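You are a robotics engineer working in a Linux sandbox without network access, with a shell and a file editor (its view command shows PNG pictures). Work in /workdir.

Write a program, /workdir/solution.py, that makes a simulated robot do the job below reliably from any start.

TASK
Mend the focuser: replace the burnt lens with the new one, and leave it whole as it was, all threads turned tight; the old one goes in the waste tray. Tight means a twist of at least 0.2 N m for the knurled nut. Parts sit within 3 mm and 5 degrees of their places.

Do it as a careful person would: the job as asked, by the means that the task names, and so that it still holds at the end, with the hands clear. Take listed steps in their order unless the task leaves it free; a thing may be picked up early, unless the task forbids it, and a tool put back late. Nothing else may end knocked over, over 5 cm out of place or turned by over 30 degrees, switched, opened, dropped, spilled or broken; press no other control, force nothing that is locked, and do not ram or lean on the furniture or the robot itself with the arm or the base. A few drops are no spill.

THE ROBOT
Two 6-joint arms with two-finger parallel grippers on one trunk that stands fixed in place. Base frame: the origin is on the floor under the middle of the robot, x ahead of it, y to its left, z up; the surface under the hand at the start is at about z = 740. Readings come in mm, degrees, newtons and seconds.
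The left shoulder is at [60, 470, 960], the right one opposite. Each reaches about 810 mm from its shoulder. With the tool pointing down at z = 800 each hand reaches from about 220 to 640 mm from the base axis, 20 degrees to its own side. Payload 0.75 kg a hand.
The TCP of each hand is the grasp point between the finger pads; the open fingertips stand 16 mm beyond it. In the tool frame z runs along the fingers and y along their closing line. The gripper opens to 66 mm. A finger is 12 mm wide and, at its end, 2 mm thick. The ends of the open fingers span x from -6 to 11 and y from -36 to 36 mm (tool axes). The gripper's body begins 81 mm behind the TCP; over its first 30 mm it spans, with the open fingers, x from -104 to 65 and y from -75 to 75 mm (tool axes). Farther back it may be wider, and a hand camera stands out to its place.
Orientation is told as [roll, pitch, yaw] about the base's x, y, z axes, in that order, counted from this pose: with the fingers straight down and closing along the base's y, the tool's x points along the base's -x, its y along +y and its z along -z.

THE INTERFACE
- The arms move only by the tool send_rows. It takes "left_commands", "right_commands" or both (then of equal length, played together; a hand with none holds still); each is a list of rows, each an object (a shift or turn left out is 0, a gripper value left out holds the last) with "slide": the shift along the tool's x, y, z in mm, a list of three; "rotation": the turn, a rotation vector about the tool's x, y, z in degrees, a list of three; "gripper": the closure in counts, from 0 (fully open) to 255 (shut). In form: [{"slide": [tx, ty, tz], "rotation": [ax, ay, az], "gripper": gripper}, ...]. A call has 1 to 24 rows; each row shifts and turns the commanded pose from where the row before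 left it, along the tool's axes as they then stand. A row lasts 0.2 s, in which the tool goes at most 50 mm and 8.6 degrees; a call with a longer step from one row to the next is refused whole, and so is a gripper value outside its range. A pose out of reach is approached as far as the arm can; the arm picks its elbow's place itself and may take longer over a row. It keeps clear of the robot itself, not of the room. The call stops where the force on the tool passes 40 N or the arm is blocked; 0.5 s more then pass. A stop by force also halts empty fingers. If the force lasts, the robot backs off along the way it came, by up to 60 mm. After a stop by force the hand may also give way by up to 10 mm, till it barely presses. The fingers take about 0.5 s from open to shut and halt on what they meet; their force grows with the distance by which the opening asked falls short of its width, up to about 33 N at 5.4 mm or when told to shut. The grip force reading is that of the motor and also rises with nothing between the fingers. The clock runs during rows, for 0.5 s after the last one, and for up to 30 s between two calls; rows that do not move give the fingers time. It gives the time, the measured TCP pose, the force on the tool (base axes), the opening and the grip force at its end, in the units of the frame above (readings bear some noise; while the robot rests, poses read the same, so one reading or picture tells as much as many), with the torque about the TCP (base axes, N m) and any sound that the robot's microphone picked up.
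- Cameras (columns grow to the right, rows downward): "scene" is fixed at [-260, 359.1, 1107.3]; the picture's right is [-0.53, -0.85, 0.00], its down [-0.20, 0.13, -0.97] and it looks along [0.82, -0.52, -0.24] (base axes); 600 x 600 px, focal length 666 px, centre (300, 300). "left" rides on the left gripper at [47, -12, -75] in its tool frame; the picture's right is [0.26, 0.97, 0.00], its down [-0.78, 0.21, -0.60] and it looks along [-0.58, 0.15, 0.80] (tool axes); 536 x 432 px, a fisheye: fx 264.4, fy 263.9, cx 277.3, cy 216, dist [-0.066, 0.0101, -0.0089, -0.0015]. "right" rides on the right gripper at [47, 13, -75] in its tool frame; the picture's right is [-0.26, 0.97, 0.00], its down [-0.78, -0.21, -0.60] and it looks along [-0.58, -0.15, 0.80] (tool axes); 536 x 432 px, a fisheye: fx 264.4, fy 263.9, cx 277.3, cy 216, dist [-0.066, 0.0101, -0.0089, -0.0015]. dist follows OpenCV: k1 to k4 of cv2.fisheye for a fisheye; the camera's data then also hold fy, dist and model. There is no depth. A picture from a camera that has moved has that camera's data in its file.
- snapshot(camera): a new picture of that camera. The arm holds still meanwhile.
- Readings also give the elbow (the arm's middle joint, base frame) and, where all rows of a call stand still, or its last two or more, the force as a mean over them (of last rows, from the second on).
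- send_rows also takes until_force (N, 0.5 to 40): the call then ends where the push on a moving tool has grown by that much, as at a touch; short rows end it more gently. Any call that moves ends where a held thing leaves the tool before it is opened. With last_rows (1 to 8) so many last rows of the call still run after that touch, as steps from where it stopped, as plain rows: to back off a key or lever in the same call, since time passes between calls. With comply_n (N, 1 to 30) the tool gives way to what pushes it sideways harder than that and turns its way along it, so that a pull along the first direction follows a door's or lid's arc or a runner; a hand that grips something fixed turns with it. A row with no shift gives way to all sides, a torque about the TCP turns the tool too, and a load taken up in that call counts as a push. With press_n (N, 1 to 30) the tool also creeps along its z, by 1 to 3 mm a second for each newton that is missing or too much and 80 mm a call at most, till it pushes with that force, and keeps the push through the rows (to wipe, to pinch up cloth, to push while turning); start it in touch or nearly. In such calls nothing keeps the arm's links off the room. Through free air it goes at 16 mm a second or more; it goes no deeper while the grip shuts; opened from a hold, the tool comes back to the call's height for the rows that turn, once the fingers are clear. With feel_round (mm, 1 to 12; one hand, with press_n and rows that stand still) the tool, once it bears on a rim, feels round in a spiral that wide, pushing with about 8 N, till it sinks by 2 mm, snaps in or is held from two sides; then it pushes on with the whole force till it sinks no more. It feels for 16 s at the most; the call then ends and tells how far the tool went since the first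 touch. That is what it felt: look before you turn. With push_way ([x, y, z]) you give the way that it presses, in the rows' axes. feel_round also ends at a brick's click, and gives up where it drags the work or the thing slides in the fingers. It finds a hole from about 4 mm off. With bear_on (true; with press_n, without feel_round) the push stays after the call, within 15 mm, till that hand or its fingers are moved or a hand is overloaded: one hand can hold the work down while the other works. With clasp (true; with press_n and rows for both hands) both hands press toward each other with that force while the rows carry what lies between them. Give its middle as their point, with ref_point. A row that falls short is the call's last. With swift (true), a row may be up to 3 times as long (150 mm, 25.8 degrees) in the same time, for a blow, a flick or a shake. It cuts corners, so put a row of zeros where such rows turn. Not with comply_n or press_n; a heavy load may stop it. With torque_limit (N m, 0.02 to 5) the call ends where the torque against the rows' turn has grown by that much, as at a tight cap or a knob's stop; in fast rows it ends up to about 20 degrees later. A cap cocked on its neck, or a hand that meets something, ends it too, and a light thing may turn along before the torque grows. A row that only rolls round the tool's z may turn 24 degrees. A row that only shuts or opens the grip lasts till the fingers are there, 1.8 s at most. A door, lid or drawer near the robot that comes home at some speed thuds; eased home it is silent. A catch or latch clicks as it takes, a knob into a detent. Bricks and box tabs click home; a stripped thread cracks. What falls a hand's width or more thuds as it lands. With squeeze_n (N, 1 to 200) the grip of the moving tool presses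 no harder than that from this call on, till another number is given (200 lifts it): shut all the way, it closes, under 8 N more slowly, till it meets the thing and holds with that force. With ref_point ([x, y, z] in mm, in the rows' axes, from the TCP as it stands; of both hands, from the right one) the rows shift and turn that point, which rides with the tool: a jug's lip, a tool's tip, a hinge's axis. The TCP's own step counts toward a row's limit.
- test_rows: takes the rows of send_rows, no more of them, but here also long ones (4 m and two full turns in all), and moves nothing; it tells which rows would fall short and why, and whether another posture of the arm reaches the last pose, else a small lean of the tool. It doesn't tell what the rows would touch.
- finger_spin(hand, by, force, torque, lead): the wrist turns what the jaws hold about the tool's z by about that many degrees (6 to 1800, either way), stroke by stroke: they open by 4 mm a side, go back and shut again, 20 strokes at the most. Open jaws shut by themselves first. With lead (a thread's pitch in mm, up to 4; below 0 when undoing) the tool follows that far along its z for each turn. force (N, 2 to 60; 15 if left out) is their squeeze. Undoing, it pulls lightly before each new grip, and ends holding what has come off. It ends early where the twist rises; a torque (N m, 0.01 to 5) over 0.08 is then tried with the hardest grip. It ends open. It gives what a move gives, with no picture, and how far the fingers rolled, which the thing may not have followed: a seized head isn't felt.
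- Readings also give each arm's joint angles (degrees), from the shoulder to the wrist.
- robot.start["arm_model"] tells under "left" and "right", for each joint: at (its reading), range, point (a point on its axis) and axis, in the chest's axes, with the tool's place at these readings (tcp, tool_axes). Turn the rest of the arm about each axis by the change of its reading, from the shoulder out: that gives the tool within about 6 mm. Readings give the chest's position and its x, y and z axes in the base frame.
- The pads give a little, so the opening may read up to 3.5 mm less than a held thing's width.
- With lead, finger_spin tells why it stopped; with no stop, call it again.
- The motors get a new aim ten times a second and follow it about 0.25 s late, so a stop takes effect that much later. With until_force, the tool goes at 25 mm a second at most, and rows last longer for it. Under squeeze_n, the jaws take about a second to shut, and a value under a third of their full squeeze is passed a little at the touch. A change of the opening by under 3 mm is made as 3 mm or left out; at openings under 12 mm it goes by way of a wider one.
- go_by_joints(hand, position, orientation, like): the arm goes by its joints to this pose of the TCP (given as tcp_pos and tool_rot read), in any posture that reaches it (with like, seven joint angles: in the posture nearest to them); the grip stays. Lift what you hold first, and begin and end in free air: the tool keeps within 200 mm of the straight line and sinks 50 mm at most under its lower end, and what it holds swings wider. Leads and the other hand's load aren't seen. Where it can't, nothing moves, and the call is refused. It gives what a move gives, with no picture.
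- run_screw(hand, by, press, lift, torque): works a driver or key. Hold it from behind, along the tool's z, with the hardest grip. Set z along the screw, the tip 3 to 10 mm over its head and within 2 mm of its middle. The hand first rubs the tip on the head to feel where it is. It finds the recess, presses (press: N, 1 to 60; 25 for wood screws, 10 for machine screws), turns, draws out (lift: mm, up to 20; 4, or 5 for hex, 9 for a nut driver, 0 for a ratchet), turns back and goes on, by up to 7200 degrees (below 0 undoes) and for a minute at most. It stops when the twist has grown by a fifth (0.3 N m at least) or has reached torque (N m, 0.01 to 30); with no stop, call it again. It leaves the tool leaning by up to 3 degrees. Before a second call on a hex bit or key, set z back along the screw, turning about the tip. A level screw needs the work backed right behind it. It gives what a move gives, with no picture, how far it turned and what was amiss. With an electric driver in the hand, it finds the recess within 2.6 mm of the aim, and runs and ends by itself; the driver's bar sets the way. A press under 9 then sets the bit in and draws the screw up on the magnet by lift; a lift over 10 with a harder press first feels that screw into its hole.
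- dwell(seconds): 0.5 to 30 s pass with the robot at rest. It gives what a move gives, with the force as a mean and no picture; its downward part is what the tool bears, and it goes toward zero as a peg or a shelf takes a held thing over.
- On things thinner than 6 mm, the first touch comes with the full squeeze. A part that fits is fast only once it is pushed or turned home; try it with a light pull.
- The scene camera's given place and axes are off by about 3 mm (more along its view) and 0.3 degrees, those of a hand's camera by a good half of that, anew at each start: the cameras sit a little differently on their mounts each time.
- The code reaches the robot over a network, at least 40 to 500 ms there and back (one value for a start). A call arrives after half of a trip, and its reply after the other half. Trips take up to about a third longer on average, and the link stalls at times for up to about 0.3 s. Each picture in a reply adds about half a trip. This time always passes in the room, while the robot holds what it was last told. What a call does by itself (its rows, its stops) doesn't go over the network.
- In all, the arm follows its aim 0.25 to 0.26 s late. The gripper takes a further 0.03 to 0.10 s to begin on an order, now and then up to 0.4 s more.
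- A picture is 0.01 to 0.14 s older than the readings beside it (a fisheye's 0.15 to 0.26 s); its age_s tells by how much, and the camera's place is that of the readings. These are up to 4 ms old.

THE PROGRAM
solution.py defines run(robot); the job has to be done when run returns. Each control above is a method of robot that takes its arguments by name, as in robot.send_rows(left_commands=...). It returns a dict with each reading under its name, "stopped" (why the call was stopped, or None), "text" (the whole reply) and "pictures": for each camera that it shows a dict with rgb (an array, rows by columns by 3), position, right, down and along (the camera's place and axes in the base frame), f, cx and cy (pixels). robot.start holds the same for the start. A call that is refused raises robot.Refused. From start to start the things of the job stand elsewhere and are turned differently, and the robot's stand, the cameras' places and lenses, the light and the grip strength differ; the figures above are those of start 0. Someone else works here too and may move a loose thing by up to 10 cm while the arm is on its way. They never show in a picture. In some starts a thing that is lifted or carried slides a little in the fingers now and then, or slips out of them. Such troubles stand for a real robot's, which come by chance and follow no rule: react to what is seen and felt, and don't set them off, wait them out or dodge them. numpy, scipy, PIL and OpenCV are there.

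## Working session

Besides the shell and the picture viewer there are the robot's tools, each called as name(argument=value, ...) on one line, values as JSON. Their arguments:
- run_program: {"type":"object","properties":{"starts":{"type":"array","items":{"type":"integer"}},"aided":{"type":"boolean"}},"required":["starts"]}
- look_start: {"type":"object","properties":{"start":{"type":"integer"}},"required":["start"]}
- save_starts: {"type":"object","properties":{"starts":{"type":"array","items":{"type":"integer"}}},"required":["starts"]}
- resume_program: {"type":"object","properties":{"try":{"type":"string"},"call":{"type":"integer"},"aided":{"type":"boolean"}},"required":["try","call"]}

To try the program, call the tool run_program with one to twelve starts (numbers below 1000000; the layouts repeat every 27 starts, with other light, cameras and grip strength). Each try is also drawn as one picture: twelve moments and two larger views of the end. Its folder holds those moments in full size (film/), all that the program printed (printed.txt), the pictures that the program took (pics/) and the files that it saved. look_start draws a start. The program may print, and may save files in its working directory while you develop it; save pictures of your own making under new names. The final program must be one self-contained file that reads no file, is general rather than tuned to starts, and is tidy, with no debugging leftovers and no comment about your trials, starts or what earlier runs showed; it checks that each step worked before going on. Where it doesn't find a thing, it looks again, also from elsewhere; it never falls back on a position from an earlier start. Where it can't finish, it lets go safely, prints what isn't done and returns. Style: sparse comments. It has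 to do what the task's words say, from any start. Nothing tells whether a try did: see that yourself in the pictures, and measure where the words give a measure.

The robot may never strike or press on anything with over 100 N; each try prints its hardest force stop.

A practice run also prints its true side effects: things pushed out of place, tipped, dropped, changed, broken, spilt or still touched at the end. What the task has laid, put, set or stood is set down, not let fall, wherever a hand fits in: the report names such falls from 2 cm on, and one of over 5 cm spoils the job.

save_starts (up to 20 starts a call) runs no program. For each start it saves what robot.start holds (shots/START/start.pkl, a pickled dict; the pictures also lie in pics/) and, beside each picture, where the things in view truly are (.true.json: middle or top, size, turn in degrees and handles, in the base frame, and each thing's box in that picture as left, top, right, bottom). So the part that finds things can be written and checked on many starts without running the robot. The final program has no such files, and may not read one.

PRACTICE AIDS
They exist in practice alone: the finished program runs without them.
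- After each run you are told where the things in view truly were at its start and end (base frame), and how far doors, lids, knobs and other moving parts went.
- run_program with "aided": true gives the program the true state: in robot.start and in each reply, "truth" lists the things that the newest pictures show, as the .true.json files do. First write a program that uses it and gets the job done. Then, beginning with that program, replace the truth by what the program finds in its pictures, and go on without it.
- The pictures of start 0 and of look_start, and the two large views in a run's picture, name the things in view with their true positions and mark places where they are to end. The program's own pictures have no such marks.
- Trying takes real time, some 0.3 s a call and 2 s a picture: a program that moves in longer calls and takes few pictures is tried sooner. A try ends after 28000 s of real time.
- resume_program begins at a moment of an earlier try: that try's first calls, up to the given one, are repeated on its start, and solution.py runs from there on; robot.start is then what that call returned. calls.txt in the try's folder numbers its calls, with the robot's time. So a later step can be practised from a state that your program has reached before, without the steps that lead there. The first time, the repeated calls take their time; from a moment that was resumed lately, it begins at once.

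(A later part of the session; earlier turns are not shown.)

```bash
cd /workdir; sed -n 1,520p dev/job.py
```

```text
from seek import *
from collections import namedtuple
from scipy.optimize import least_squares

Grasp=namedtuple('Grasp','T opening width')
LEANS=(0,15,-15,28,-28,38)
def pinch(p,yaw=0,lean=0,tip=0,pad=3):
    """The tool with its fingertips at p, leaning about its closing line and tipped across it."""
    return pose(p,rz(yaw)@DOWN@expm([np.radians(tip),0,0])@expm([0,-np.radians(lean),0]))@pose([-pad,0,-TIP])
def by_flats(leans=(0,)):
    return [Grasp(pinch([3*np.tan(np.radians(lean))*c,0,3+abs(lean)/20],90-90*c,lean),66,47.5) for lean in leans for c in (1,-1)]
def by_ring(leans=(15,25,35)):
    return [Grasp(pinch([0,0,12.3],side+turn,lean,pad=6.5),52,38.5) for lean in leans for turn in (0,20,-20,40,-40) for side in (90,-90)]
def by_knurl(leans=(0,)):
    return [Grasp(pinch([0,0,5],yaw,lean,pad=0),44,23.3) for lean in leans for yaw in (0,60,-60,120,-120)]
def any_grasp(name):
    if 'nut' in name: return by_knurl((0,15,30))
    return by_flats(LEANS)+(by_ring() if name!='white' else [])
def on_table(W): return pose([W[0,3],W[1,3],TOP],rz(yaw_of(W)))
def facing(W,like): return W@pose(R=rz(180*round(wrap(yaw_of(like)-yaw_of(W))/180)))
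def tilt(W): return np.degrees(np.arccos(np.clip(W[2,2],-1,1)))
def patch(hx,hy,step=12): return ring(np.array(list(product(np.linspace(-hx,hx,int(2*hx/step)+2),np.linspace(-hy,hy,int(2*hy/step)+2)))),0)
def cell(P): return tuple(np.clip(np.round((P[:,:2]-CELLS[0,0])/CELL),0,np.array(CELLS.shape[:2])-1).astype(int).T)
def title(name): return 'knurled nut' if 'nut' in name else dict(burnt='burnt lens',lens='new lens',red='cover glass',white='nozzle plate')[name]
def base_block(W): return block(on_table(W),85,60,0,15)
def leeway(stand,lens): return clearance(app(on_table(lens),RIM),[base_block(stand)])
FEET=ring(box(72.1,47.1),0)
RIM=plate_model('lens')[0].P
TOUR=dict(left=((300,60,-35),(400,200,-15),(300,380,0)),right=((540,-360,0),(350,-360,0),(300,-100,30),(470,-120,20)))

class Bench:
    """What is known of the things on the table, and the looking that keeps it true."""
    def __init__(s,robot):
        s.robot=robot; s.right,s.left=Hand(robot,'right'),Hand(robot,'left')
        s.stack=['blue','green','burnt','red','white']; s.nuts={-1:0,1:0}; s.loose={}; s.views=[]
        s.waits=[60,600,600,300,300,60,60,60]; s.tight=set(); s.lost=None; s.kept=[]; s.stand=s.tray=s.home=None; s.free=np.zeros(CELLS.shape[:2],bool)
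    def stand_solids(s): return stand_model(s.stack,s.nuts)
    def things(s,*skip):
        out=[(part_model(name),W) for name,W in s.loose.items() if name not in skip]
        if 'stand' not in skip: out.append((s.stand_solids(),s.stand))
        if 'tray' not in skip and s.tray is not None: out.append((tray_model(),s.tray))
        return out
    def blocks(s,*skip):
        out=[b for name,W in s.loose.items() if name not in skip for b in part_blocks(name,W)]
        if 'stand' not in skip: out+=stack_blocks(s.stand)+[base_block(s.stand)]
        return out+tray_blocks(s.tray)+[block(pose([0,0,TOP]),2000,2000,0,-8)]
    def fits(s,h,G,width,skip=(),room=8,spare=4,rise=70):
        """The joint angles for a grasp that the hand can reach from above without touching anything."""
        if h.posture(raised(G,rise),spare) is not None and clearance(app(G,hull_points(h.side,width)),s.blocks(*skip))>room:
            return h.posture(G,spare)
    def choose(s,h,W,grasps,skip=(),**kw):
        found=[(tilt(g.T@pose(R=DOWN))*8+abs(q[5])+(g.width<40)*200,i) for i,g in enumerate(grasps) for q in [s.fits(h,W@g.T,g.opening,skip,**kw)] if q is not None]
        return grasps[min(found)[1]] if found else None
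    def within(s,h,T,most=592):
        """Draws a pose toward the shoulder until the arm reaches it."""
        d=app(T,[0,0,-200])-h.shoulder; r=np.hypot(*d[:2])
        drawn=[pose(np.r_[d[:2]/r*(np.clip(r,215+less,np.sqrt((most-less)**2-d[2]**2))-r),0])@T for less in (0,10,25,50)]
        return next((D for D in drawn if h.posture(D) is not None),drawn[0])
    def ahead(s,h,W): return heading(W[:3,3]-h.shoulder)
    def reach(s,h,P): return np.linalg.norm((P-h.shoulder)[...,:2],axis=-1)
    def travel(s,h,T,high=TOP+165):
        other=s.left if h is s.right else s.right
        if gap(T,other.pose)<330: s.park(other)
        here=h.pose
        if gap(T,here)>25 or angle(T[:3,:3]@here[:3,:3].T)>25:
            if here[2,3]<high-5: h.move(s.within(h,raised(here,high-here[2,3])),still=0)
            if T[2,3]<high-5: h.move(s.within(h,raised(T,high-T[2,3])),step=40,still=0)
        h.move(T,step=25 if T[2,3]<high else 40,still=2)
    def park(s,h):
        T=tool_at([310,np.sign(h.shoulder[1])*400,TOP+300],0)
        if gap(T,h.pose)>40:
            h.move(s.within(h,raised(h.pose,max(0,TOP+200-h.pose[2,3]))),still=0); h.move(T,step=45)
    def overlook(s,h,W,height=230,turn=0,back=0,aside=0):
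        """A picture from above a place."""
        ahead=s.ahead(h,W); p=W[:3,3]-back*rz(ahead)[:,0]; p[2]=TOP+height
        s.travel(h,s.within(h,tool_at(p,ahead+turn)@pose([-20,aside*np.sign(h.shoulder[1]),0])))
        return h.look()
    def tour(s,h):
        for x,y,yaw in TOUR[h.side]:
            s.travel(h,s.within(h,tool_at([x,y,TOP+310],yaw)))
            yield h.look()
    def check_mount(s,h,v):
        M,share=fit_mount(v,h.side,h.width,h.mount)
        if share>.3: h.mount=M
        v.T=h.pose@h.mount; v.blind=[(fingers(h.width),inv(h.mount))]
    def seek(s,views,solids,places,sig,hidden=(),sure=1.6,name='',**kw):
        """The best pose of a thing in any of the views, with a score of up to 2."""
        best=0,None
        for v in views:
            v.T=v.hand.true(v.raw)@v.hand.mount; sight=Sight(v,hidden)
            for like,W in sight.search(solids,places,**kw):
                if like<.45: break
                for span in (8,0): W,score=locate(v,solids,W,sig,span,hidden=hidden,name=name)
                like,share=sight.likeness(solids,W); score=(score+like[0])*min(1,share[0]/kw.get('least',.55))
                if score>best[0]: best=score,W
            if best[0]>sure: break
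        note('seek',name,round(best[0],2),best[1] is not None and (best[1][:3,3],round(yaw_of(best[1])),round(tilt(best[1]))))  #dbg
        return best

    def survey(s):
        left=list(s.tour(s.left)); s.views=list(s.tour(s.right))
        s.find_stand(s.views[::-1]+left); s.calibrate(); s.home=on_table(s.stand)
        s.find_tray(left+s.views)
        s.find_part(s.right,'lens',s.views)
        s.loose['lens']=facing(s.loose['lens'],s.stand)
        s.chart(s.views)
        s.mark(s.stand,110,85); s.mark(s.loose['lens'],75,40); s.mark(s.tray,105,70)
    def chart(s,views):
        for v in views:
            v.T=v.hand.true(v.raw)@v.hand.mount
            s.free|=Sight(v).bare(np.dstack([CELLS,np.full(CELLS.shape[:2],TOP)]))[1]
    def mark(s,W,hx,hy): s.free[cell(app(W,patch(hx,hy,3)))]=True
    def looks(s,h,W=None):
        """Pictures from over a place and round it, then of the whole table."""
        if W is not None:
            for turn,back in ((0,0),(-70,70),(70,70),(0,-90)):
                s.views.append(s.overlook(h,W,250,turn,back)); yield s.views[-1]
        yield from s.tour(h)
    def find_stand(s,views=()):
        for source in (views,s.looks(s.right,s.stand)):
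            score,W=s.seek(source,s.stand_solids(),area(240,720,-500,300,8),[15,15,15,.1,.1,.15],core=30,count=2,name='stand')
            if score>1.15: s.stand=W if s.stand is None else facing(W,s.stand); return
        raise Trouble('the stand cannot be found')
    def find_tray(s,views=()):
        for source in (views,s.looks(s.left,s.tray)):
            score,W=s.seek(source,tray_model(),area(260,740,-250,480,10),[20,20,10,.06,.06,.2],s.things('tray','burnt'),core=15,count=2,name='tray')
            if score>1.2: s.tray=on_table(W); return
        raise Trouble('the waste tray cannot be found')
    def spy(s,name,views):
        """Searches the views for a loose part. Tells whether it was found."""
        nut='nut' in name; last=s.loose.get(name); places=area(220,760,-560,420,4 if nut else 5)
        if last is not None: places=places[np.linalg.norm(places-last[:2,3],axis=1)<260]
        score,W=s.seek(views,part_model(name),places,[10,10,3,.03,.03,1e-4 if nut else .15],s.things(name),1.55,core=12,turns=[0] if nut else range(0,180,15),name=name)
        if score<1.25: W=s.trace_lens() if name=='lens' else None
        if W is not None: s.loose[name]=level(W if last is None else facing(W,last))
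        return W is not None
    def find_part(s,h,name,views=()):
        if not (views and s.spy(name,views) or s.spy(name,s.looks(h,s.loose.get(name,s.stand)))):
            raise Trouble('the %s cannot be found'%title(name))
    def trace_lens(s):
        """Finds the new lens by as much of its dark outline as shows round the stand's base."""
        g=np.arange(-250,251,2.); F=on_table(s.stand); P=app(F,np.stack(np.meshgrid(g,g,[9.]),-1)[:,:,0]); others=s.things('lens')
        views=[v for v in s.views if gap(v.T,F)<220]
        if not views: return None
        I=np.array([Sight(v,others).at(P) for v in views]); seen=I[...,3]>.9
        dark,golden=(I[...,0]<105)&(np.abs(I[...,1])<30),(I[...,2]>60)&(I[...,1]<.8*I[...,2])
        votes=(np.where(dark|golden,1.,-1.)*seen).sum(0)/np.maximum(seen.sum(0),1); found=[]
        near=(np.abs(g)<190)&(np.abs(g)[:,None]<165)
        for turn in range(0,180,3):
            body=cv2.fillPoly(np.zeros((79,79),np.uint8),[np.round((OUT@rz(turn)[:2,:2].T/2+39)*16).astype(np.int32)],1,shift=4)
            margin=cv2.dilate(body,np.ones((15,15)))-cv2.dilate(body,np.ones((7,7)))
            score=(cv2.filter2D(votes,-1,body*1.)-2*cv2.filter2D(np.maximum(votes,0),-1,margin*1.))*near
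            i,j=np.unravel_index(score.argmax(),score.shape); found.append((score[i,j],F@pose([g[j],g[i],0],rz(turn))))
        score,W=max(found,key=lambda f:f[0])
        edges=max(locate(v,plate_model('lens'),W,[6,6,4,.1,.1,.1],8,others,name='trace')[1] for v in views)
        note('trace',round(score),round(edges,2),(inv(F)@W)[:2,3],round(wrap(yaw_of(W)-yaw_of(F),180)),'tilt',round(tilt(s.stand),1),rel())  #dbg
        return W if score>110 and edges>.5 else None
    def calibrate(s):
        """Views of the stand from several sides tell how the right hand truly lies against its readings."""
        h=s.right; S=s.stand_solids(); seen=[]; h.grip(66)
        def model(x):
            pivot=pose([0,0,TIP]); M=pivot@pose(R=expm([x[3],x[4],0]))@inv(pivot)@h.mount
            return [pose(raw[:3,3]+[0,0,x[5]],expm(x[:3])@raw[:3,:3])@M@T for raw,T in seen],M,pose(x[6:9],expm([x[9],x[10],0])@rz(x[11]))
        def residual(x,firm):
            Ws,M,W=model(x); D=[pose([0,0,-60])@inv(W)@V@pose([0,0,60]) for V in Ws]
            return np.concatenate([np.r_[d[:3,3]/.7,logm(d[:3,:3])/.003] for d in D]+[x[3:5]/.005,x[:3]/.05,x[5:6]/3,firm*np.r_[x[8]-TOP,x[9:11]*300]])
        for attempt in range(3):
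            seen.clear()
            for turn,back,z in ((0,20,260),(-115,40,185),(0,60,175),(115,40,185)):
                v=s.overlook(h,s.stand,z+15*attempt,turn*(1-.1*attempt),back); s.views.append(v)
                if not turn: s.check_mount(h,v)
                W,score=locate(v,S,s.stand,[30,30,30,.2,.2,.2],40,top=2,name='stand')
                if score<.7: W,score=locate(v,S,W,[30,30,30,.2,.2,.2],16,name='stand')
                if score>.55: seen.append((h.raw,inv(v.T)@W)); s.stand=W
            if len(seen)<3: s.find_stand(); continue
            for firm in (0,10):
                r=least_squares(residual,np.r_[np.zeros(6),s.stand[:3,3],0,0,yaw_of(s.stand)],x_scale=[.01]*5+[1]*4+[.01,.01,1],args=(firm,)); x=r.x
                if np.hypot(*x[9:11])>.025: break
            note('calibrated',np.degrees(x[:5]),x[5:9],np.degrees(x[9:11]),round(x[11],1),round(r.cost,1))  #dbg
            if r.cost<60 and angle(expm(x[:3]))<10:
                h.dR,h.dp=expm(x[:3]),np.array([0,0,x[5]]); _,h.mount,s.stand=model(x); h.aligned=True
                return
        raise Trouble('the views of the stand do not agree')
    def align(s,h):
        """Corrects the left hand's readings by a view of the stand."""
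        S=s.stand_solids(); h.grip(66)
        for lean,height in ((20,200),(30,230),(10,260)):
            T=s.within(h,pinch(app(s.stand,[0,0,height]),s.ahead(h,s.stand),lean)@pose([40,0,0]),580); s.travel(h,T)
            v=h.look(); s.check_mount(h,v); seen=s.stand
            for span in (40,10): seen,score=locate(v,S,seen,[30,30,20,.06,.06,.06],span,top=3,name='align')
            if score>.55 and angle(seen[:3,:3].T@s.stand[:3,:3])<12:
                P=s.stand@inv(seen)@h.pose; h.dR=P[:3,:3]@h.raw[:3,:3].T; h.dp=P[:3,3]-h.raw[:3,3]; h.aligned=True
                note('aligned',round(score,2),h.dp,np.degrees(logm(h.dR)))  #dbg
                return
        raise Trouble('the left hand does not see the stand')
    def see_stand(s,v,span=12,sig=(4,4,.7,.004,.004,.05),hidden=()):
        W,score=locate(v,s.stand_solids(),s.stand if tilt(s.stand)>1.5 else level(s.stand),sig,span,hidden=hidden,name='stand')
        if score>.35: s.stand=W
        return score>.35
    def visit_stand(s,h,T):
        """Goes to a pose over the stand, given in the stand's axes, and finds the stand anew from there."""
        for _ in range(3):
            s.travel(h,s.within(h,s.stand@T)); v=h.look()
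            if s.see_stand(v,20,(10,10,1.5,.006,.006,.1)): return
            s.find_stand(); s.stand=on_table(s.stand)
        raise Trouble('the stand is lost from sight')
    def see_part(s,h,name,span):
        W=s.loose[name]; v=h.look(); turn=1e-4 if 'nut' in name else span/100; solids=part_model(name)
        others,hidden=(s.things(name),()) if W[2,3]>TOP+8 else ((),s.things(name))
        W,score=locate(v,solids,level(W),[span,span,2.5,.01,.01,turn],span,others,2,hidden,name=name)
        like=Sight(v,hidden).likeness(solids,W)[0][0] if hidden else 1
        note('    like',round(like,2))  #dbg
        if score>.45 and like>.5: s.loose[name]=level(W)
        return score>.45 and like>.5
    def see_tray(s,h):
        for _ in range(2):
            v=s.overlook(h,s.tray,220,aside=110*bool(h.holds)); W=s.tray
            for span in (40,10): W,score=locate(v,tray_model(),on_table(W),[span,span,4,.02,.02,.1],span,top=2,hidden=s.things('tray','burnt'),name='tray')
            if score>.55: s.tray=on_table(W); return v
            s.find_tray([v])
        return v
    def in_hand(s,h,v):
        W,score=locate(v,part_model(h.holds),h.pose@h.held,[4,2,3,.03,.1,.03] if 'nut' not in h.holds else [3,1,2,.02,.05,1e-4],12,top=2,name='held')
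        if score>.4: h.held=inv(h.pose)@W
    def spots(s,name):
        """Free places on the table for a part within easy reach of the right hand, the nearest to the stand first."""
        h=s.right; nut='nut' in name; blocks=s.blocks(name)[:-1]+[block(W,60,30,10,16) for other,W in s.kept if other!=name]; body=patch(22,35) if nut else patch(64,44)
        low=cv2.distanceTransform(s.free.astype(np.uint8),cv2.DIST_L2,3)*CELL
< truncated lines 229-284 >
...ame=h.holds
        for _ in range(3):
            if W is not None:
                if 'nut' in name: W=pose(W[:3,3],rz(yaw_of(W)+yaw_of(h.pose@h.held)-tool_yaw(h.pose)))
                ways=[(abs(q[5]),side) for side in (0,180) for q in [s.fits(h,W@pose(R=rz(side))@inv(h.held),62,(name,),3,0,45)] if q is not None]
                if ways and s.put(h,W@pose(R=rz(min(ways)[1]))): return
                s.free[cell(app(W,patch(20,20,3)))]=False
            W=next(s.spots(name),None)
        raise Trouble('the %s could not be set down'%title(name))
    def usable(s,h,name,W,grasps):
        near=lambda G:np.linalg.norm(app(raised(G,60),[0,0,-200])-h.shoulder)<592
        return [g for g in grasps if near(W@g.T) and s.fits(h,W@g.T,62,(name,),3,2,60) is not None]
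    def fetch(s,name,grasps,wished=()):
        """Takes a part with one of these grasps, first moving it to where they fit if need be."""
        for _ in range(3):
            if wished and s.pick(s.right,name,wished) or s.pick(s.right,name,grasps): return
            s.bring(name)
        raise Trouble('the %s cannot be taken where it lies'%title(name))
    def bring(s,name,wanted=lambda W:True):
        """Moves a part to a free spot by whatever grasp reaches it."""
        h=s.right; here=s.loose[name]
        if 'nut' in name: here=s.loose[name]=pose(here[:3,3],rz(s.ahead(h,here)))
        g=s.choose(h,here,any_grasp(name),(name,),room=3,spare=0)
        if g is None: raise Trouble('the %s lies out of reach'%title(name))
        W=s.room_for(name,lambda W:wanted(W) and any(s.fits(h,W@pose(R=rz(side))@g.T,g.opening,(name,),6,4) is not None for side in (0,180)))
        if s.pick(h,name,[g]): s.lay(h,W)
    def tray_places(s):
        ways=sorted(product((0,-12,12,-24,24),(0,-20,20,-38,38)),key=lambda w:abs(w[0])+.6*abs(w[1]))
        return [s.tray@pose([x,0,4],rz(side+turn)) for x,turn in ways for side in (0,180)]
    def tray_plan(s,W):
        """A hand and the grasps with which it can carry the burnt lens from W into the tray."""
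        for h in (s.right,s.left):
            if max(s.reach(h,s.tray[:3,3]),s.reach(h,W[:3,3]))>740: continue
            at_start=s.usable(h,'burnt',W,by_flats(LEANS))
            for T in s.tray_places() if at_start else ():
                grasps=s.usable(h,'burnt',T,at_start)
                if grasps: return h,grasps
    def in_tray(s,h):
        I=Sight(s.see_tray(h)).at(app(s.tray,patch(85,50,3)+[0,0,16])[:,None])[:,0]
        share=((I[:,0]<100)&(I[:,1]<25)&(I[:,3]>.9)).mean()
        note('in tray',round(share,2))  #dbg
        return share>.11
    def into_tray(s,h):
        g=Grasp(inv(h.held),62,47.5)
        for _ in range(4):
            T=next((T for T in s.tray_places() if s.fits(h,T@g.T,62,('burnt',),1.5,0,50) is not None),None)
            if T is None: break
            s.travel(h,s.within(h,raised(T@g.T,70),600)); v=h.look(); s.in_hand(h,v)
            W,score=locate(v,tray_model(),s.tray,[6,6,4,.01,.01,.05],hidden=[(part_model('burnt'),h.pose@h.held)],name='tray')
            if score>.45 and gap(W,s.tray)<10 and s.put(h,T): return
            s.see_tray(h)
        raise Trouble('the burnt lens could not be put in the waste tray')
    def discard(s):
        for _ in range(5):
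            if 'burnt' not in s.loose: return
            if np.all(np.abs(app(inv(s.tray),s.loose['burnt'][:3,3])[:2])<[85,50]):
                h=min((s.right,s.left),key=lambda h:s.reach(h,s.tray[:3,3]))
                if s.in_tray(h): del s.loose['burnt']; return
                s.find_part(h,'burnt')
            plan=s.tray_plan(s.loose['burnt'])
            if plan is None:
                W=s.spot('burnt',s.tray_plan)
                if W is None: raise Trouble('the waste tray is out of reach')
                s.fetch('burnt',by_flats()); s.lay(s.right,W); continue
            h=plan[0]
            if not h.aligned: s.align(h)
            s.see_tray(h); plan=s.tray_plan(s.loose['burnt'])
            if plan and plan[0] is h and s.pick(h,'burnt',plan[1]): s.into_tray(h)
        raise Trouble('the burnt lens could not be put in the waste tray')

    def workable(s,W,spare=0):
        """The right hand reaches both nuts, and the patch of table that both hands reach is left free."""
        return s.reach(s.right,app(W,[[46,0,0],[-46,0,0]])).max()<566-spare and gap(W,pose([310,0,0]))>148+spare
    def holds_for(s,h,*goals):
        """The best grip on the top plate for sliding the stand through the goals, and how awkward it is."""
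        cost=lambda lean,tip:abs(lean)+2.5*abs(tip)
        for lean,tip in sorted(product(LEANS,(0,8,-8,16,-16)),key=lambda o:cost(*o)):
            grips=[pinch([4*np.sign(lean)*c,0,SEAT['white']+abs(lean)/20],90-90*c,lean,tip) for c in (1,-1)]
            grips=[g for g in grips if all(h.posture(raised(W@g,z),3) is not None for W in (s.stand,*goals) for z in (45,0))]
            if grips: return cost(lean,tip),min(grips,key=lambda g:abs(h.posture(s.stand@g)[5]))
    def hold_stand(s,h,g):
        if not h.aligned: s.align(h)
        for _ in range(3):
            h.grip(66); s.visit_stand(h,pose([0,0,48])@g)
            h.move(raised(s.stand@g,18),step=12,still=2); s.see_stand(h.look()); h.settle(raised(s.stand@g,16),2,4,1.5,2)
            if h.lower(s.stand@g,4) and h.error(s.stand@g)[0][2]<-7: continue
            h.settle(s.stand@g,1.5,2.5,1,3)
            if abs(h.grip(0)-48)<4.5: return
        raise Trouble('the stand could not be gripped')
    def release_stand(s,h,W):
        h.relax(); h.relax(); s.stand=W; h.grip(66); h.move(raised(h.pose,18),step=10,still=0); h.move(s.within(h,raised(h.pose,30),605),step=10,still=2)
    def slide_stand(s,goal,near=8):
        for attempt in range(5):
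            if gap(goal,s.stand)<near+3*attempt and abs(wrap(yaw_of(goal)-yaw_of(s.stand)))<6+2*attempt: return
            options=[(found[0]+12*(h is s.left),i,h,found[1]) for i,h in enumerate((s.right,s.left)) for found in [s.holds_for(h,goal)] if found]
            if not options: raise Trouble('the stand is out of reach')
            _,_,h,g=min(options); s.hold_stand(h,g)
            held=inv(h.pose)@s.stand; h.haul(goal@inv(on_table(s.stand))@h.pose)
            note('hauled',h.side,h.force,h.width)  #dbg
            s.release_stand(h,h.pose@held if tilt(s.stand)>1.5 else on_table(h.pose@held))
            s.visit_stand(h,pose([0,0,45])@g)
            note('stand at',s.stand[:3,3],yaw_of(s.stand),'goal',goal[:2,3],yaw_of(goal))  #dbg
        raise Trouble('the stand does not slide to where it should')
    def way_is_clear(s,goal,towed=None):
        blocks=s.blocks('stand',towed)[:-1]; body=patch(85,60); F=on_table(s.stand); turn=wrap(yaw_of(goal)-yaw_of(F))
        if towed: body=np.vstack([body,app(inv(F)@on_table(s.loose[towed]),ring(OUT,0))])
        path=[app(pose(F[:3,3]+u*(goal[:3,3]-F[:3,3]),rz(yaw_of(F)+u*turn)),body+[0,0,5]) for u in (0,.25,.5,.75,1)]
        room=[clearance(P,blocks) for P in path]
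        return s.free[cell(np.vstack(path))].mean()>.98 and min(room)>min(room[0]-1,12) and room[-1]>12
    def working_place(s):
        moves=sorted(product(range(-160,101,10),range(-220,61,10),(0,12,-12)),key=lambda m:np.hypot(m[0],m[1])+1.5*abs(m[2]))
        goals=(pose([x,y,0])@on_table(s.stand)@pose(R=rz(turn)) for x,y,turn in moves)
        return next((W for W in goals if s.workable(W,18) and s.way_is_clear(W)),None)
    def draw_stand_near(s):
        if s.workable(s.stand): return
        goal=s.working_place()
        if goal is None: s.bring('lens',lambda W:gap(W,s.stand)>260); goal=s.working_place()
        if goal is None: raise Trouble('there is no room to draw the stand within reach')
        s.slide_stand(goal,14); s.calibrate()
    def ways_off(s,resting):
        """Slides that take the base off the lens, with their costs. A foot that crosses the lens would drag it."""
        F=on_table(s.stand); L=on_table(s.loose['lens'])
        for d in (F[:3,:3]@rz(turn)[:,0] for turn in range(0,360,10)):
            far=next(far for far in range(10,400,5) if leeway(pose(d*far)@F,L)>24)
            rubs=sum(clearance(app(F,FEET)+d*u,part_blocks('lens',L))<12 for u in range(0,far,5))
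            yield far+resting*rubs*(5+10*abs(d@F[:3,0])),d*far
    def plan_off(s,resting):
        """Where the slide off the lens begins, the slide, the stand's pose at its start, and the grip for it."""
        F=on_table(s.stand); h=s.right; moves=[(0,0)] if resting else product(range(-120,121,30),repeat=2)
        berth=h.shoulder+(s.home[:3,3]-h.shoulder)*min(1,465/s.reach(h,s.home[:3,3]))
        def cost(way):
            move,(length,shift)=way
            return length+.15*np.hypot(*move)+.4*gap(pose([*move,0]+shift)@F,pose(berth))
        for move,(_,shift) in sorted(product(moves,s.ways_off(resting)),key=cost):
            start=pose([*move,0])@F; d=unit(shift)
            if not all(s.way_is_clear(W,'lens') for W in (start,pose(shift)@start)[not any(move):]): continue
            lever=(app(start,FEET)-start[:3,3])@d; pivot=pose(start[:3,3]+d*lever.max())
            tipped=pivot@pose(R=expm(np.cross([0,0,1],d)*resting*24/np.ptp(lever)))@inv(pivot)@start
            found=s.holds_for(h,start,pose(shift+20*d)@tipped)
            if found: return start,shift,tipped,found[1]
        raise Trouble('there is no room to draw the stand off the new lens')
    def draw_off(s,wait):
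        """Holds the stand while a wedged lens works loose, then slides it off, tipped up if it rests on the lens."""
        h=s.right; resting=tilt(s.stand)>3.8; start,shift,tipped,g=s.plan_off(resting); F=on_table(s.stand)
        pinned=clearance(app(F,FEET),part_blocks('lens',on_table(s.loose['lens'])))<8
        note('draw off',(start-F)[:2,3],shift,shift@F[:3,:3],'resting',resting,'pinned',pinned)  #dbg
        s.hold_stand(h,g); held=inv(h.pose)@s.stand
        if resting:
            h.haul(pose(unit(shift)*8)@tipped@inv(held),step=3,lift=10)
            note('tipped',h.force,h.width,rel())  #dbg
            h.haul(pose(shift)@tipped@inv(held),lift=10)
            note('hauled',h.force,h.width,rel())  #dbg
            h.move(on_table(h.pose@held)@inv(held),step=4,free=False)
        else:
            h.haul(start@inv(F)@h.pose); h.relax()
            note('moved',h.force,h.width,rel())  #dbg
            if pinned: h.bide(wait)
            h.haul(pose(shift)@h.pose)
        note('hauled',h.force,h.width,rel())  #dbg
        s.release_stand(h,on_table(h.pose@held))
    def review(s):
        """Finds the stand, which may lean, and the lens beside it, both in one picture."""
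        h=s.right
        for turn,back in ((0,10),(-80,30),(80,30),(0,70)):
            v=s.overlook(h,s.loose['lens'],190,turn,back); s.views=[v]
            W,score=locate(v,s.stand_solids(),s.stand,[30,30,15,.1,.1,.15],40,top=2,name='stand')
            if score>.6:
                s.stand=W
                if s.spy('lens',[v]): s.chart([v]); return
        s.find_stand(); s.calibrate(); s.find_part(h,'lens',s.views)
    def free_lens(s):
        if leeway(s.stand,s.loose['lens'])>-2 and tilt(s.stand)<2: return
        while s.waits:
            s.mark(s.loose['lens'],75,40); s.draw_off(s.waits.pop(0)); s.review()
            print(len(s.waits),I((inv(on_table(s.stand))@s.loose['lens'])[:2,3]),round(tilt(s.stand),1),rel(),LAST['d']['clock'])  #dbg
            if leeway(s.stand,s.loose['lens'])>4 and tilt(s.stand)<2:
                s.calibrate(); s.find_part(s.right,'lens',s.views[::-1]); return
        raise Hopeless('the new lens is wedged in the base of the stand and does not come free')
    def prepare(s):
        s.free_lens(); s.draw_stand_near()
        relay=next(filter(s.tray_plan,s.spots('burnt')),None)
        if relay is not None: s.kept=[('burnt',relay)]
        if s.choose(s.right,s.loose['lens'],by_flats(),('lens',)) is None: s.bring('lens')

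    def nut_pose(s,x,rise): return s.stand@pose([46*x,0,100+rise])
    def over_nut(s,h,x,roll):
        yaw=s.ahead(h,s.nut_pose(x,0))-roll
        return pinch([46*x,0,145],yaw-yaw_of(s.stand),pad=0)
    def take_nut(s,h,x):
        """Sees how high the nut stands and shuts the fingers on it, with the wrist's axis through it."""
        v=h.look()
        if not s.see_stand(v): raise Trouble('the stand is lost from sight')
        N,score=locate(v,nut_model(hole=s.nuts[x]>2),s.nut_pose(x,s.nuts[x]),[.4,.4,1.5,1e-4,1e-4,1e-4],name='nut')
        s.nuts[x]=float(np.clip((inv(s.stand)@N)[2,3]-100,0,9))
        G=pinch(app(N,[0,0,max(5,8.5-s.nuts[x])]),tool_yaw(h.pose),pad=0); h.settle(G,.45,1.5,.7)
        e=h.error(G)[0]  #dbg
        h.grip(0)
        note('  take',e,h.width,'rise',round(s.nuts[x],1),round(score,2),[t[0][2] for t in truth('nut')],quiet=True)  #dbg
        return abs(h.width-23.2)<2.5
    def regrip(s,h,x,roll):
        for _ in range(3):
            h.grip(34); h.roll(roll,last=[{},{}],torque_limit=.15)
            if s.take_nut(h,x): return
        raise Trouble('a nut could not be gripped')
    def reach_nut(s,h,x,roll):
        h.grip(36); s.visit_stand(h,s.over_nut(h,x,roll))
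        h.move(pinch(app(s.nut_pose(x,s.nuts[x]),[0,0,12]),tool_yaw(h.pose),pad=0),step=10)
    def room_for(s,name,wanted=None):
        W=s.spot(name,wanted) if wanted else None
        if W is None: W=s.spot(name)
        if W is None and s.kept: s.kept=[]; W=s.spot(name)
        if W is None: raise Trouble('there is no room on the table for the '+title(name))
        return W
    def undo_nut(s,x):
        if x not in s.nuts: return
        h=s.right; name='nut %d'%x; spot=s.room_for(name); s.reach_nut(h,x,160); turned=s.nuts[x]*288
        for stroke in range(16):
            s.regrip(h,x,160); seen=s.nuts[x]; start=h.roll_angle()
            h.roll(-160); turned+=start-h.roll_angle(); s.nuts[x]=min(7.6,seen+1.1)
            if turned<2400 or seen<5.5: continue
            P=h.pose; h.held=inv(P)@s.nut_pose(x,7.5); h.move(raised(P,14),step=4,free=False)
            note('nut lift',stroke,h.pose[:3,3]-P[:3,3],h.force,h.width)  #dbg
            if h.pose[2,3]-P[2,3]>7 and h.width>20:
                del s.nuts[x]; h.holds=name; h.move(raised(P,35))
                return s.lay(h,spot)
            h.grip(34); h.move(P,step=4)
        raise Trouble('a nut does not come off')
    def slip_on(s,h,seat,depth):
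        """Brings the held part's holes over the posts and lowers it till the posts are depth deep in them."""
        solids=part_model(h.holds); seat=seat.copy(); seat[2,3]=POST
        s.travel(h,raised(s.stand@seat@inv(h.held),25))
        s.in_hand(h,h.look()); h.move(raised(s.stand@seat@inv(h.held),8),step=6,still=2)
        for dx,dy in [(0,0)]*3+[(1.2*np.cos(a),1.2*np.sin(a)) for a in np.arange(9)*2.4]:
            v=h.look(); s.in_hand(h,v)
            s.see_stand(v,0,(1,1,.5,.002,.002,.008),[(solids,h.pose@h.held)])
            G=pose([dx,dy,0])@s.stand@seat@inv(h.held); h.settle(raised(G,4),.4,2,.5)
            e=h.error(G)  #dbg
```

```bash
cd /workdir; sed -n 226,290p dev/job.py
```

```text
        """Free places on the table for a part within easy reach of the right hand, the nearest to the stand first."""
        h=s.right; nut='nut' in name; blocks=s.blocks(name)[:-1]+[block(W,60,30,10,16) for other,W in s.kept if other!=name]; body=patch(22,35) if nut else patch(64,44)
        low=cv2.distanceTransform(s.free.astype(np.uint8),cv2.DIST_L2,3)*CELL
        high=cv2.distanceTransform((s.free|(CELLS[...,0]<270)&(np.abs(CELLS[...,1])<400)).astype(np.uint8),cv2.DIST_L2,3)*CELL
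        P=ring(area(255,600,-480,120,15),TOP); r=s.reach(h,P); P,r=P[(r>260)&(r<562)],r[(r>260)&(r<562)]
        for p in P[np.argsort(np.linalg.norm(P-s.stand[:3,3],axis=1)+.6*np.maximum(0,r-480))]:
            for turn in (0,) if nut else (0,30,-30,60,-60,90):
                W=pose(p,rz(s.ahead(h,pose(p))+turn)); G=W@by_flats()[0].T; B=app(W,body)
                if low[cell(B)].min()>4 and clearance(B,blocks)>6 and high[cell(app(G,hull_points('right',66)))].min()>12 and s.fits(h,G,66,(name,),7.9,8) is not None and clearance(app(G,hull_points('right',66)),stack_blocks(s.stand))>20: yield W
    def spot(s,name,wanted=lambda W:True):
        """A place for a part that a fresh look shows to be bare."""
        for _ in range(6):
            W=next(filter(wanted,s.spots(name)),None)
            if W is None: return None
            P=app(W,patch(26,26,4) if 'nut' in name else patch(62,36,4))
            seen,bare=Sight(s.overlook(s.right,W,190),s.things()).bare(P[:,None]); taken=(seen&~bare).ravel()
            note('spot',name,W[:2,3],round(yaw_of(W)),'seen',round(seen.mean(),2),'taken',round(taken.mean(),2))  #dbg
            if taken.mean()<.04: return W
            s.free[cell(P[taken])]=False

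class Job(Bench):
    def pick(s,h,name,grasps):
        """Takes up a loose part. Tells whether one of the grasps fitted."""
        nut='nut' in name
        for _ in range(6):
            W=s.loose[name]
            if nut: W=s.loose[name]=pose(W[:3,3],rz(s.ahead(h,W)))
            g=s.choose(h,W,grasps,(name,),room=3,spare=0)
            if g is None: return False
            h.grip(g.opening); s.travel(h,raised(W@g.T,65))
            if not s.see_part(h,name,30): s.find_part(h,name); continue
            if gap(W,s.loose[name])>20 or abs(wrap(yaw_of(W)-yaw_of(s.loose[name])))>15: continue
            h.move(raised(s.loose[name]@g.T,22),step=12,still=2)
            if not s.see_part(h,name,10): s.find_part(h,name); continue
            G=s.loose[name]@g.T; h.move(raised(G,9),step=6); h.settle(raised(G,8),.7 if nut else 1.2,3,1)
            shallow=30<g.width<40
            if h.lower(raised(G,-6*shallow),2 if shallow else 3) and shallow: h.relax()
            if nut: h.settle(pose(np.r_[G[:2,3],h.pose[2,3]],G[:3,:3]),1.2,4,1.5,2)
            if h.error(G)[0][2]>-5 and abs(h.grip(0)-g.width)<3.5:
                note('picked',name,h.error(G)[0],h.width)  #dbg
                h.holds,h.held=name,inv(h.pose)@s.loose.pop(name)
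                h.move(raised(h.pose,30),step=8,still=2); s.in_hand(h,h.look())
                return True
            note('missed',name,h.error(G)[0],h.width)  #dbg
            h.grip(g.opening); h.move(raised(h.pose,40))
        raise Trouble('the %s could not be picked up'%title(name))
    def put(s,h,W):
        """Sets the held part down, unless it meets something on the way. Tells whether it did."""
        name=h.holds; s.travel(h,s.within(h,raised(W@inv(h.held),45),600)); s.in_hand(h,h.look())
        G=W@inv(h.held); h.move(raised(G,12),step=8); h.lower(raised(G,-12))
        if h.error(G)[0][2]<-4: h.lower(raised(G,-12),short=4)
        note('put',name,h.error(G)[0],h.force)  #dbg
        if h.error(G)[0][2]<-9:
            h.move(raised(G,60),step=12); return False
        s.loose[name]=pose([0,0,W[2,3]-TOP])@on_table(h.pose@h.held); h.relax(); h.grip(h.width+12); h.move(raised(h.pose,45),step=12)
        return True
    def lay(s,h,W):
        """Sets the held part down at a spot, or at another one if that is taken."""
        name=h.holds
        for _ in range(3):
            if W is not None:
                if 'nut' in name: W=pose(W[:3,3],rz(yaw_of(W)+yaw_of(h.pose@h.held)-tool_yaw(h.pose)))
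                ways=[(abs(q[5]),side) for side in (0,180) for q in [s.fits(h,W@pose(R=rz(side))@inv(h.held),62,(name,),3,0,45)] if q is not None]
                if ways and s.put(h,W@pose(R=rz(min(ways)[1]))): return
                s.free[cell(app(W,patch(20,20,3)))]=False
```

```bash
cd /workdir; sed -n 518,640p dev/job.py
```

```text
            s.see_stand(v,0,(1,1,.5,.002,.002,.008),[(solids,h.pose@h.held)])
            G=pose([dx,dy,0])@s.stand@seat@inv(h.held); h.settle(raised(G,4),.4,2,.5)
            e=h.error(G)  #dbg
            h.lower(raised(G,-depth-2),2.5,2.,.3); sunk=h.error(G)[0][2]
            note('slip on',h.holds,*e,'sunk',round(sunk,1),h.error(G)[0][:2],h.force,h.held[:3,3])  #dbg
            if sunk>depth-2.5: return
            h.move(raised(G,7),step=4,still=2)
        raise Trouble('the %s does not go onto the posts'%title(h.holds))
    def do_nut(s,x):
        h=s.right; name='nut %d'%x
        if x in s.tight: return
        if x in s.nuts: s.reach_nut(h,x,-160)
        else:
            h.grip(36); over=s.over_nut(h,x,-160); s.visit_stand(h,over)
            s.fetch(name,by_knurl())
            s.slip_on(h,pose([46*x,0,0],rz(yaw_of(over@h.held))),6)
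            s.nuts[x]=7.5; h.holds=None; h.roll(160); s.nuts[x]=7.
        needed=.325
        for stroke in range(18):
            s.regrip(h,x,-160); seen=s.nuts[x]; start=h.roll_angle()
            d=h.roll(160,rate=23.5 if seen>2 else 14,torque_limit=.2); turned=h.roll_angle()-start
            s.nuts[x]=max(0,seen-turned/288); note('  turned',round(turned),h.torque,quiet=not d['stopped'])  #dbg
            if s.nuts[x]<1.5 and (d['stopped'] or seen<.3):
                if s.tighten(h)>needed: break
                needed=max(needed-.015,.28)
        else: raise Trouble('a nut does not turn tight')
        h.grip(36); h.move(raised(h.pose,40)); s.nuts[x]=0; s.tight.add(x)
    def tighten(s,h):
        """Turns on in small steps. Gives the highest twist read, of which about 0.06 N m is the wrist's own friction."""
        twist=[0]
        while len(twist)<16 and h.roll_angle()<165 and np.mean(twist[-2:])<.34:
            h.send([dict(rotation=[0,0,3]),{},{}]); twist.append(h.torque[2])
        note('tighten',np.array(twist),round(h.roll_angle()))  #dbg
        return np.convolve(twist,[.5,.5]).max()

    def plate_grasp(s,kind):
        g=s.choose(s.right,s.stand@pose([0,0,SEAT[kind]]),by_flats(),('stand',),spare=0)
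        if g is None: raise Trouble('the stand is out of reach')
        return g.T
    def take_off(s,kind,wanted=None):
        if kind not in s.stack: return
        h=s.right; spot=s.room_for(kind,wanted); seat=pose([0,0,SEAT[kind]]); g=s.plate_grasp(kind)
        for _ in range(3):
            h.grip(66); s.visit_stand(h,pose([0,0,135])@g)
            h.move(raised(s.stand@seat@g,8),step=12,still=2); s.see_stand(h.look())
            G=s.stand@seat@g; h.settle(G,.5,1.5,.6)
            if abs(h.grip(0)-47.5)<3: break
        else: raise Trouble('the %s could not be gripped'%title(kind))
        P=h.pose; h.holds,h.held=kind,inv(P)@s.stand@seat; s.stack.remove(kind)
        for z in np.arange(14,POST-SEAT[kind]+22,14):
            h.move(raised(P,z),step=5,still=0)
            note('  lift',h.pose[:3,3]-P[:3,3],h.force,quiet=True)  #dbg
        if h.pose[2,3]-P[2,3]<POST-SEAT[kind]+3: raise Trouble('the %s sticks on the posts'%title(kind))
        s.lay(h,spot)
    def put_on(s,kind):
        if kind in s.stack: return
        h=s.right; seat=pose([0,0,SEAT[kind]]); g=s.plate_grasp(kind)
        h.grip(66); s.visit_stand(h,pose([0,0,150])@g); s.visit_stand(h,pose([0,0,120])@g)
        s.fetch(kind,by_flats(),[Grasp(g,66,47.5)])
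        seat=seat@pose(R=rz(180*round(yaw_of(g@h.held)/180)))
        s.slip_on(h,seat,9); G=s.stand@seat@inv(h.held)
        for sway in (3,4,5,6,7,8,4,6,8,10):
            G[:2,3]=h.pose[:2,3]; h.lower(raised(G,-8),3,2.5,.15)
            note('seated',kind,sway,*h.error(G),h.force)  #dbg
            if h.error(G)[0][2]>-3.5: break
            h.rock(sway)
        else: raise Trouble('the %s does not slide down to its seat'%title(kind))
        h.relax(); h.grip(62); s.stack.append(kind); h.move(pose([0,0,135-SEAT[kind]])@G,step=12)

    def mend(s):
        if not s.free.any(): s.survey()
        if 'burnt' in s.stack:
            if len(s.nuts)==2: s.prepare()
            for x in (-1,1): s.undo_nut(x)
            s.take_off('white'); s.take_off('red'); s.take_off('burnt',s.tray_plan)
        for kind in ('lens','red','white'): s.put_on(kind)
        for x in (-1,1): s.do_nut(x)
        s.discard()
        s.slide_stand(s.home,15)
        s.park(s.right); s.park(s.left)
    def let_go(s):
        """After a setback: sets down what is still held and lifts the hands clear."""
        for h in (s.right,s.left):
            if h.holds and h.width<8:
                s.lost=h,h.holds,h.pose@h.held; s.loose[h.holds]=on_table(h.pose@h.held); h.holds=None
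            if not h.holds: h.grip(max(h.width+12,36))
            if h.pose[2,3]<TOP+160: h.move(s.within(h,raised(h.pose,TOP+165-h.pose[2,3])),step=10)
            if h.holds: s.lay(h,None)
    def on_posts(s,h,name):
        """Looks whether a part that slipped has come to rest on the posts."""
        nut='nut' in name; solids=part_model(name); views=[s.overlook(h,s.stand,200,turn,30) for turn in (-60,60)]
        if nut: places=[s.nut_pose(x,7.5) for x in (-1,1) if x not in s.nuts]
        else: places=[facing(s.stand@pose([0,0,z]),s.loose[name]) for z in (SEAT[name],96,POST)]
        def rate(W):
            fits=[locate(v,solids,W,[4,4,1.5,.01,.01,1e-4 if nut else .1],10,s.things(name),name=name) for v in views]
            return min(score for _,score in fits),fits[0][0]
        score,W=max(map(rate,places),key=lambda r:r[0]); height=W[2,3]-TOP
        note('on posts',name,round(score,2),W[:3,3])  #dbg
        if score<.5: return False
        if not nut and height<SEAT[name]+3: s.stack.append(name); del s.loose[name]
        else: s.loose[name]=level(W)
        return True
    def recover(s):
        s.let_go()
        if s.lost:
            h,name,W=s.lost; h.grip(66)
            if not (gap(W,s.stand)<80 and s.on_posts(h,name)) and not (name=='burnt' and gap(W,s.tray)<150 and s.landed_in_tray(h)): s.find_part(h,name)
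            s.lost=None
    def landed_in_tray(s,h):
        if s.in_tray(h): del s.loose['burnt']
        return 'burnt' not in s.loose

def run(robot):
    job=Job(robot); patience=8; trouble=None
    while patience>0:
        try:
            if trouble: job.recover()
            job.mend(); print('The focuser is mended.')
            return
        except (Trouble,robot.Refused) as error:
            trouble=error; patience-=1 if isinstance(error,Dropped) else 2
            note('TROUBLE',error); print('TROUBLE',error)  #dbg
    print('Not done:',trouble)
```

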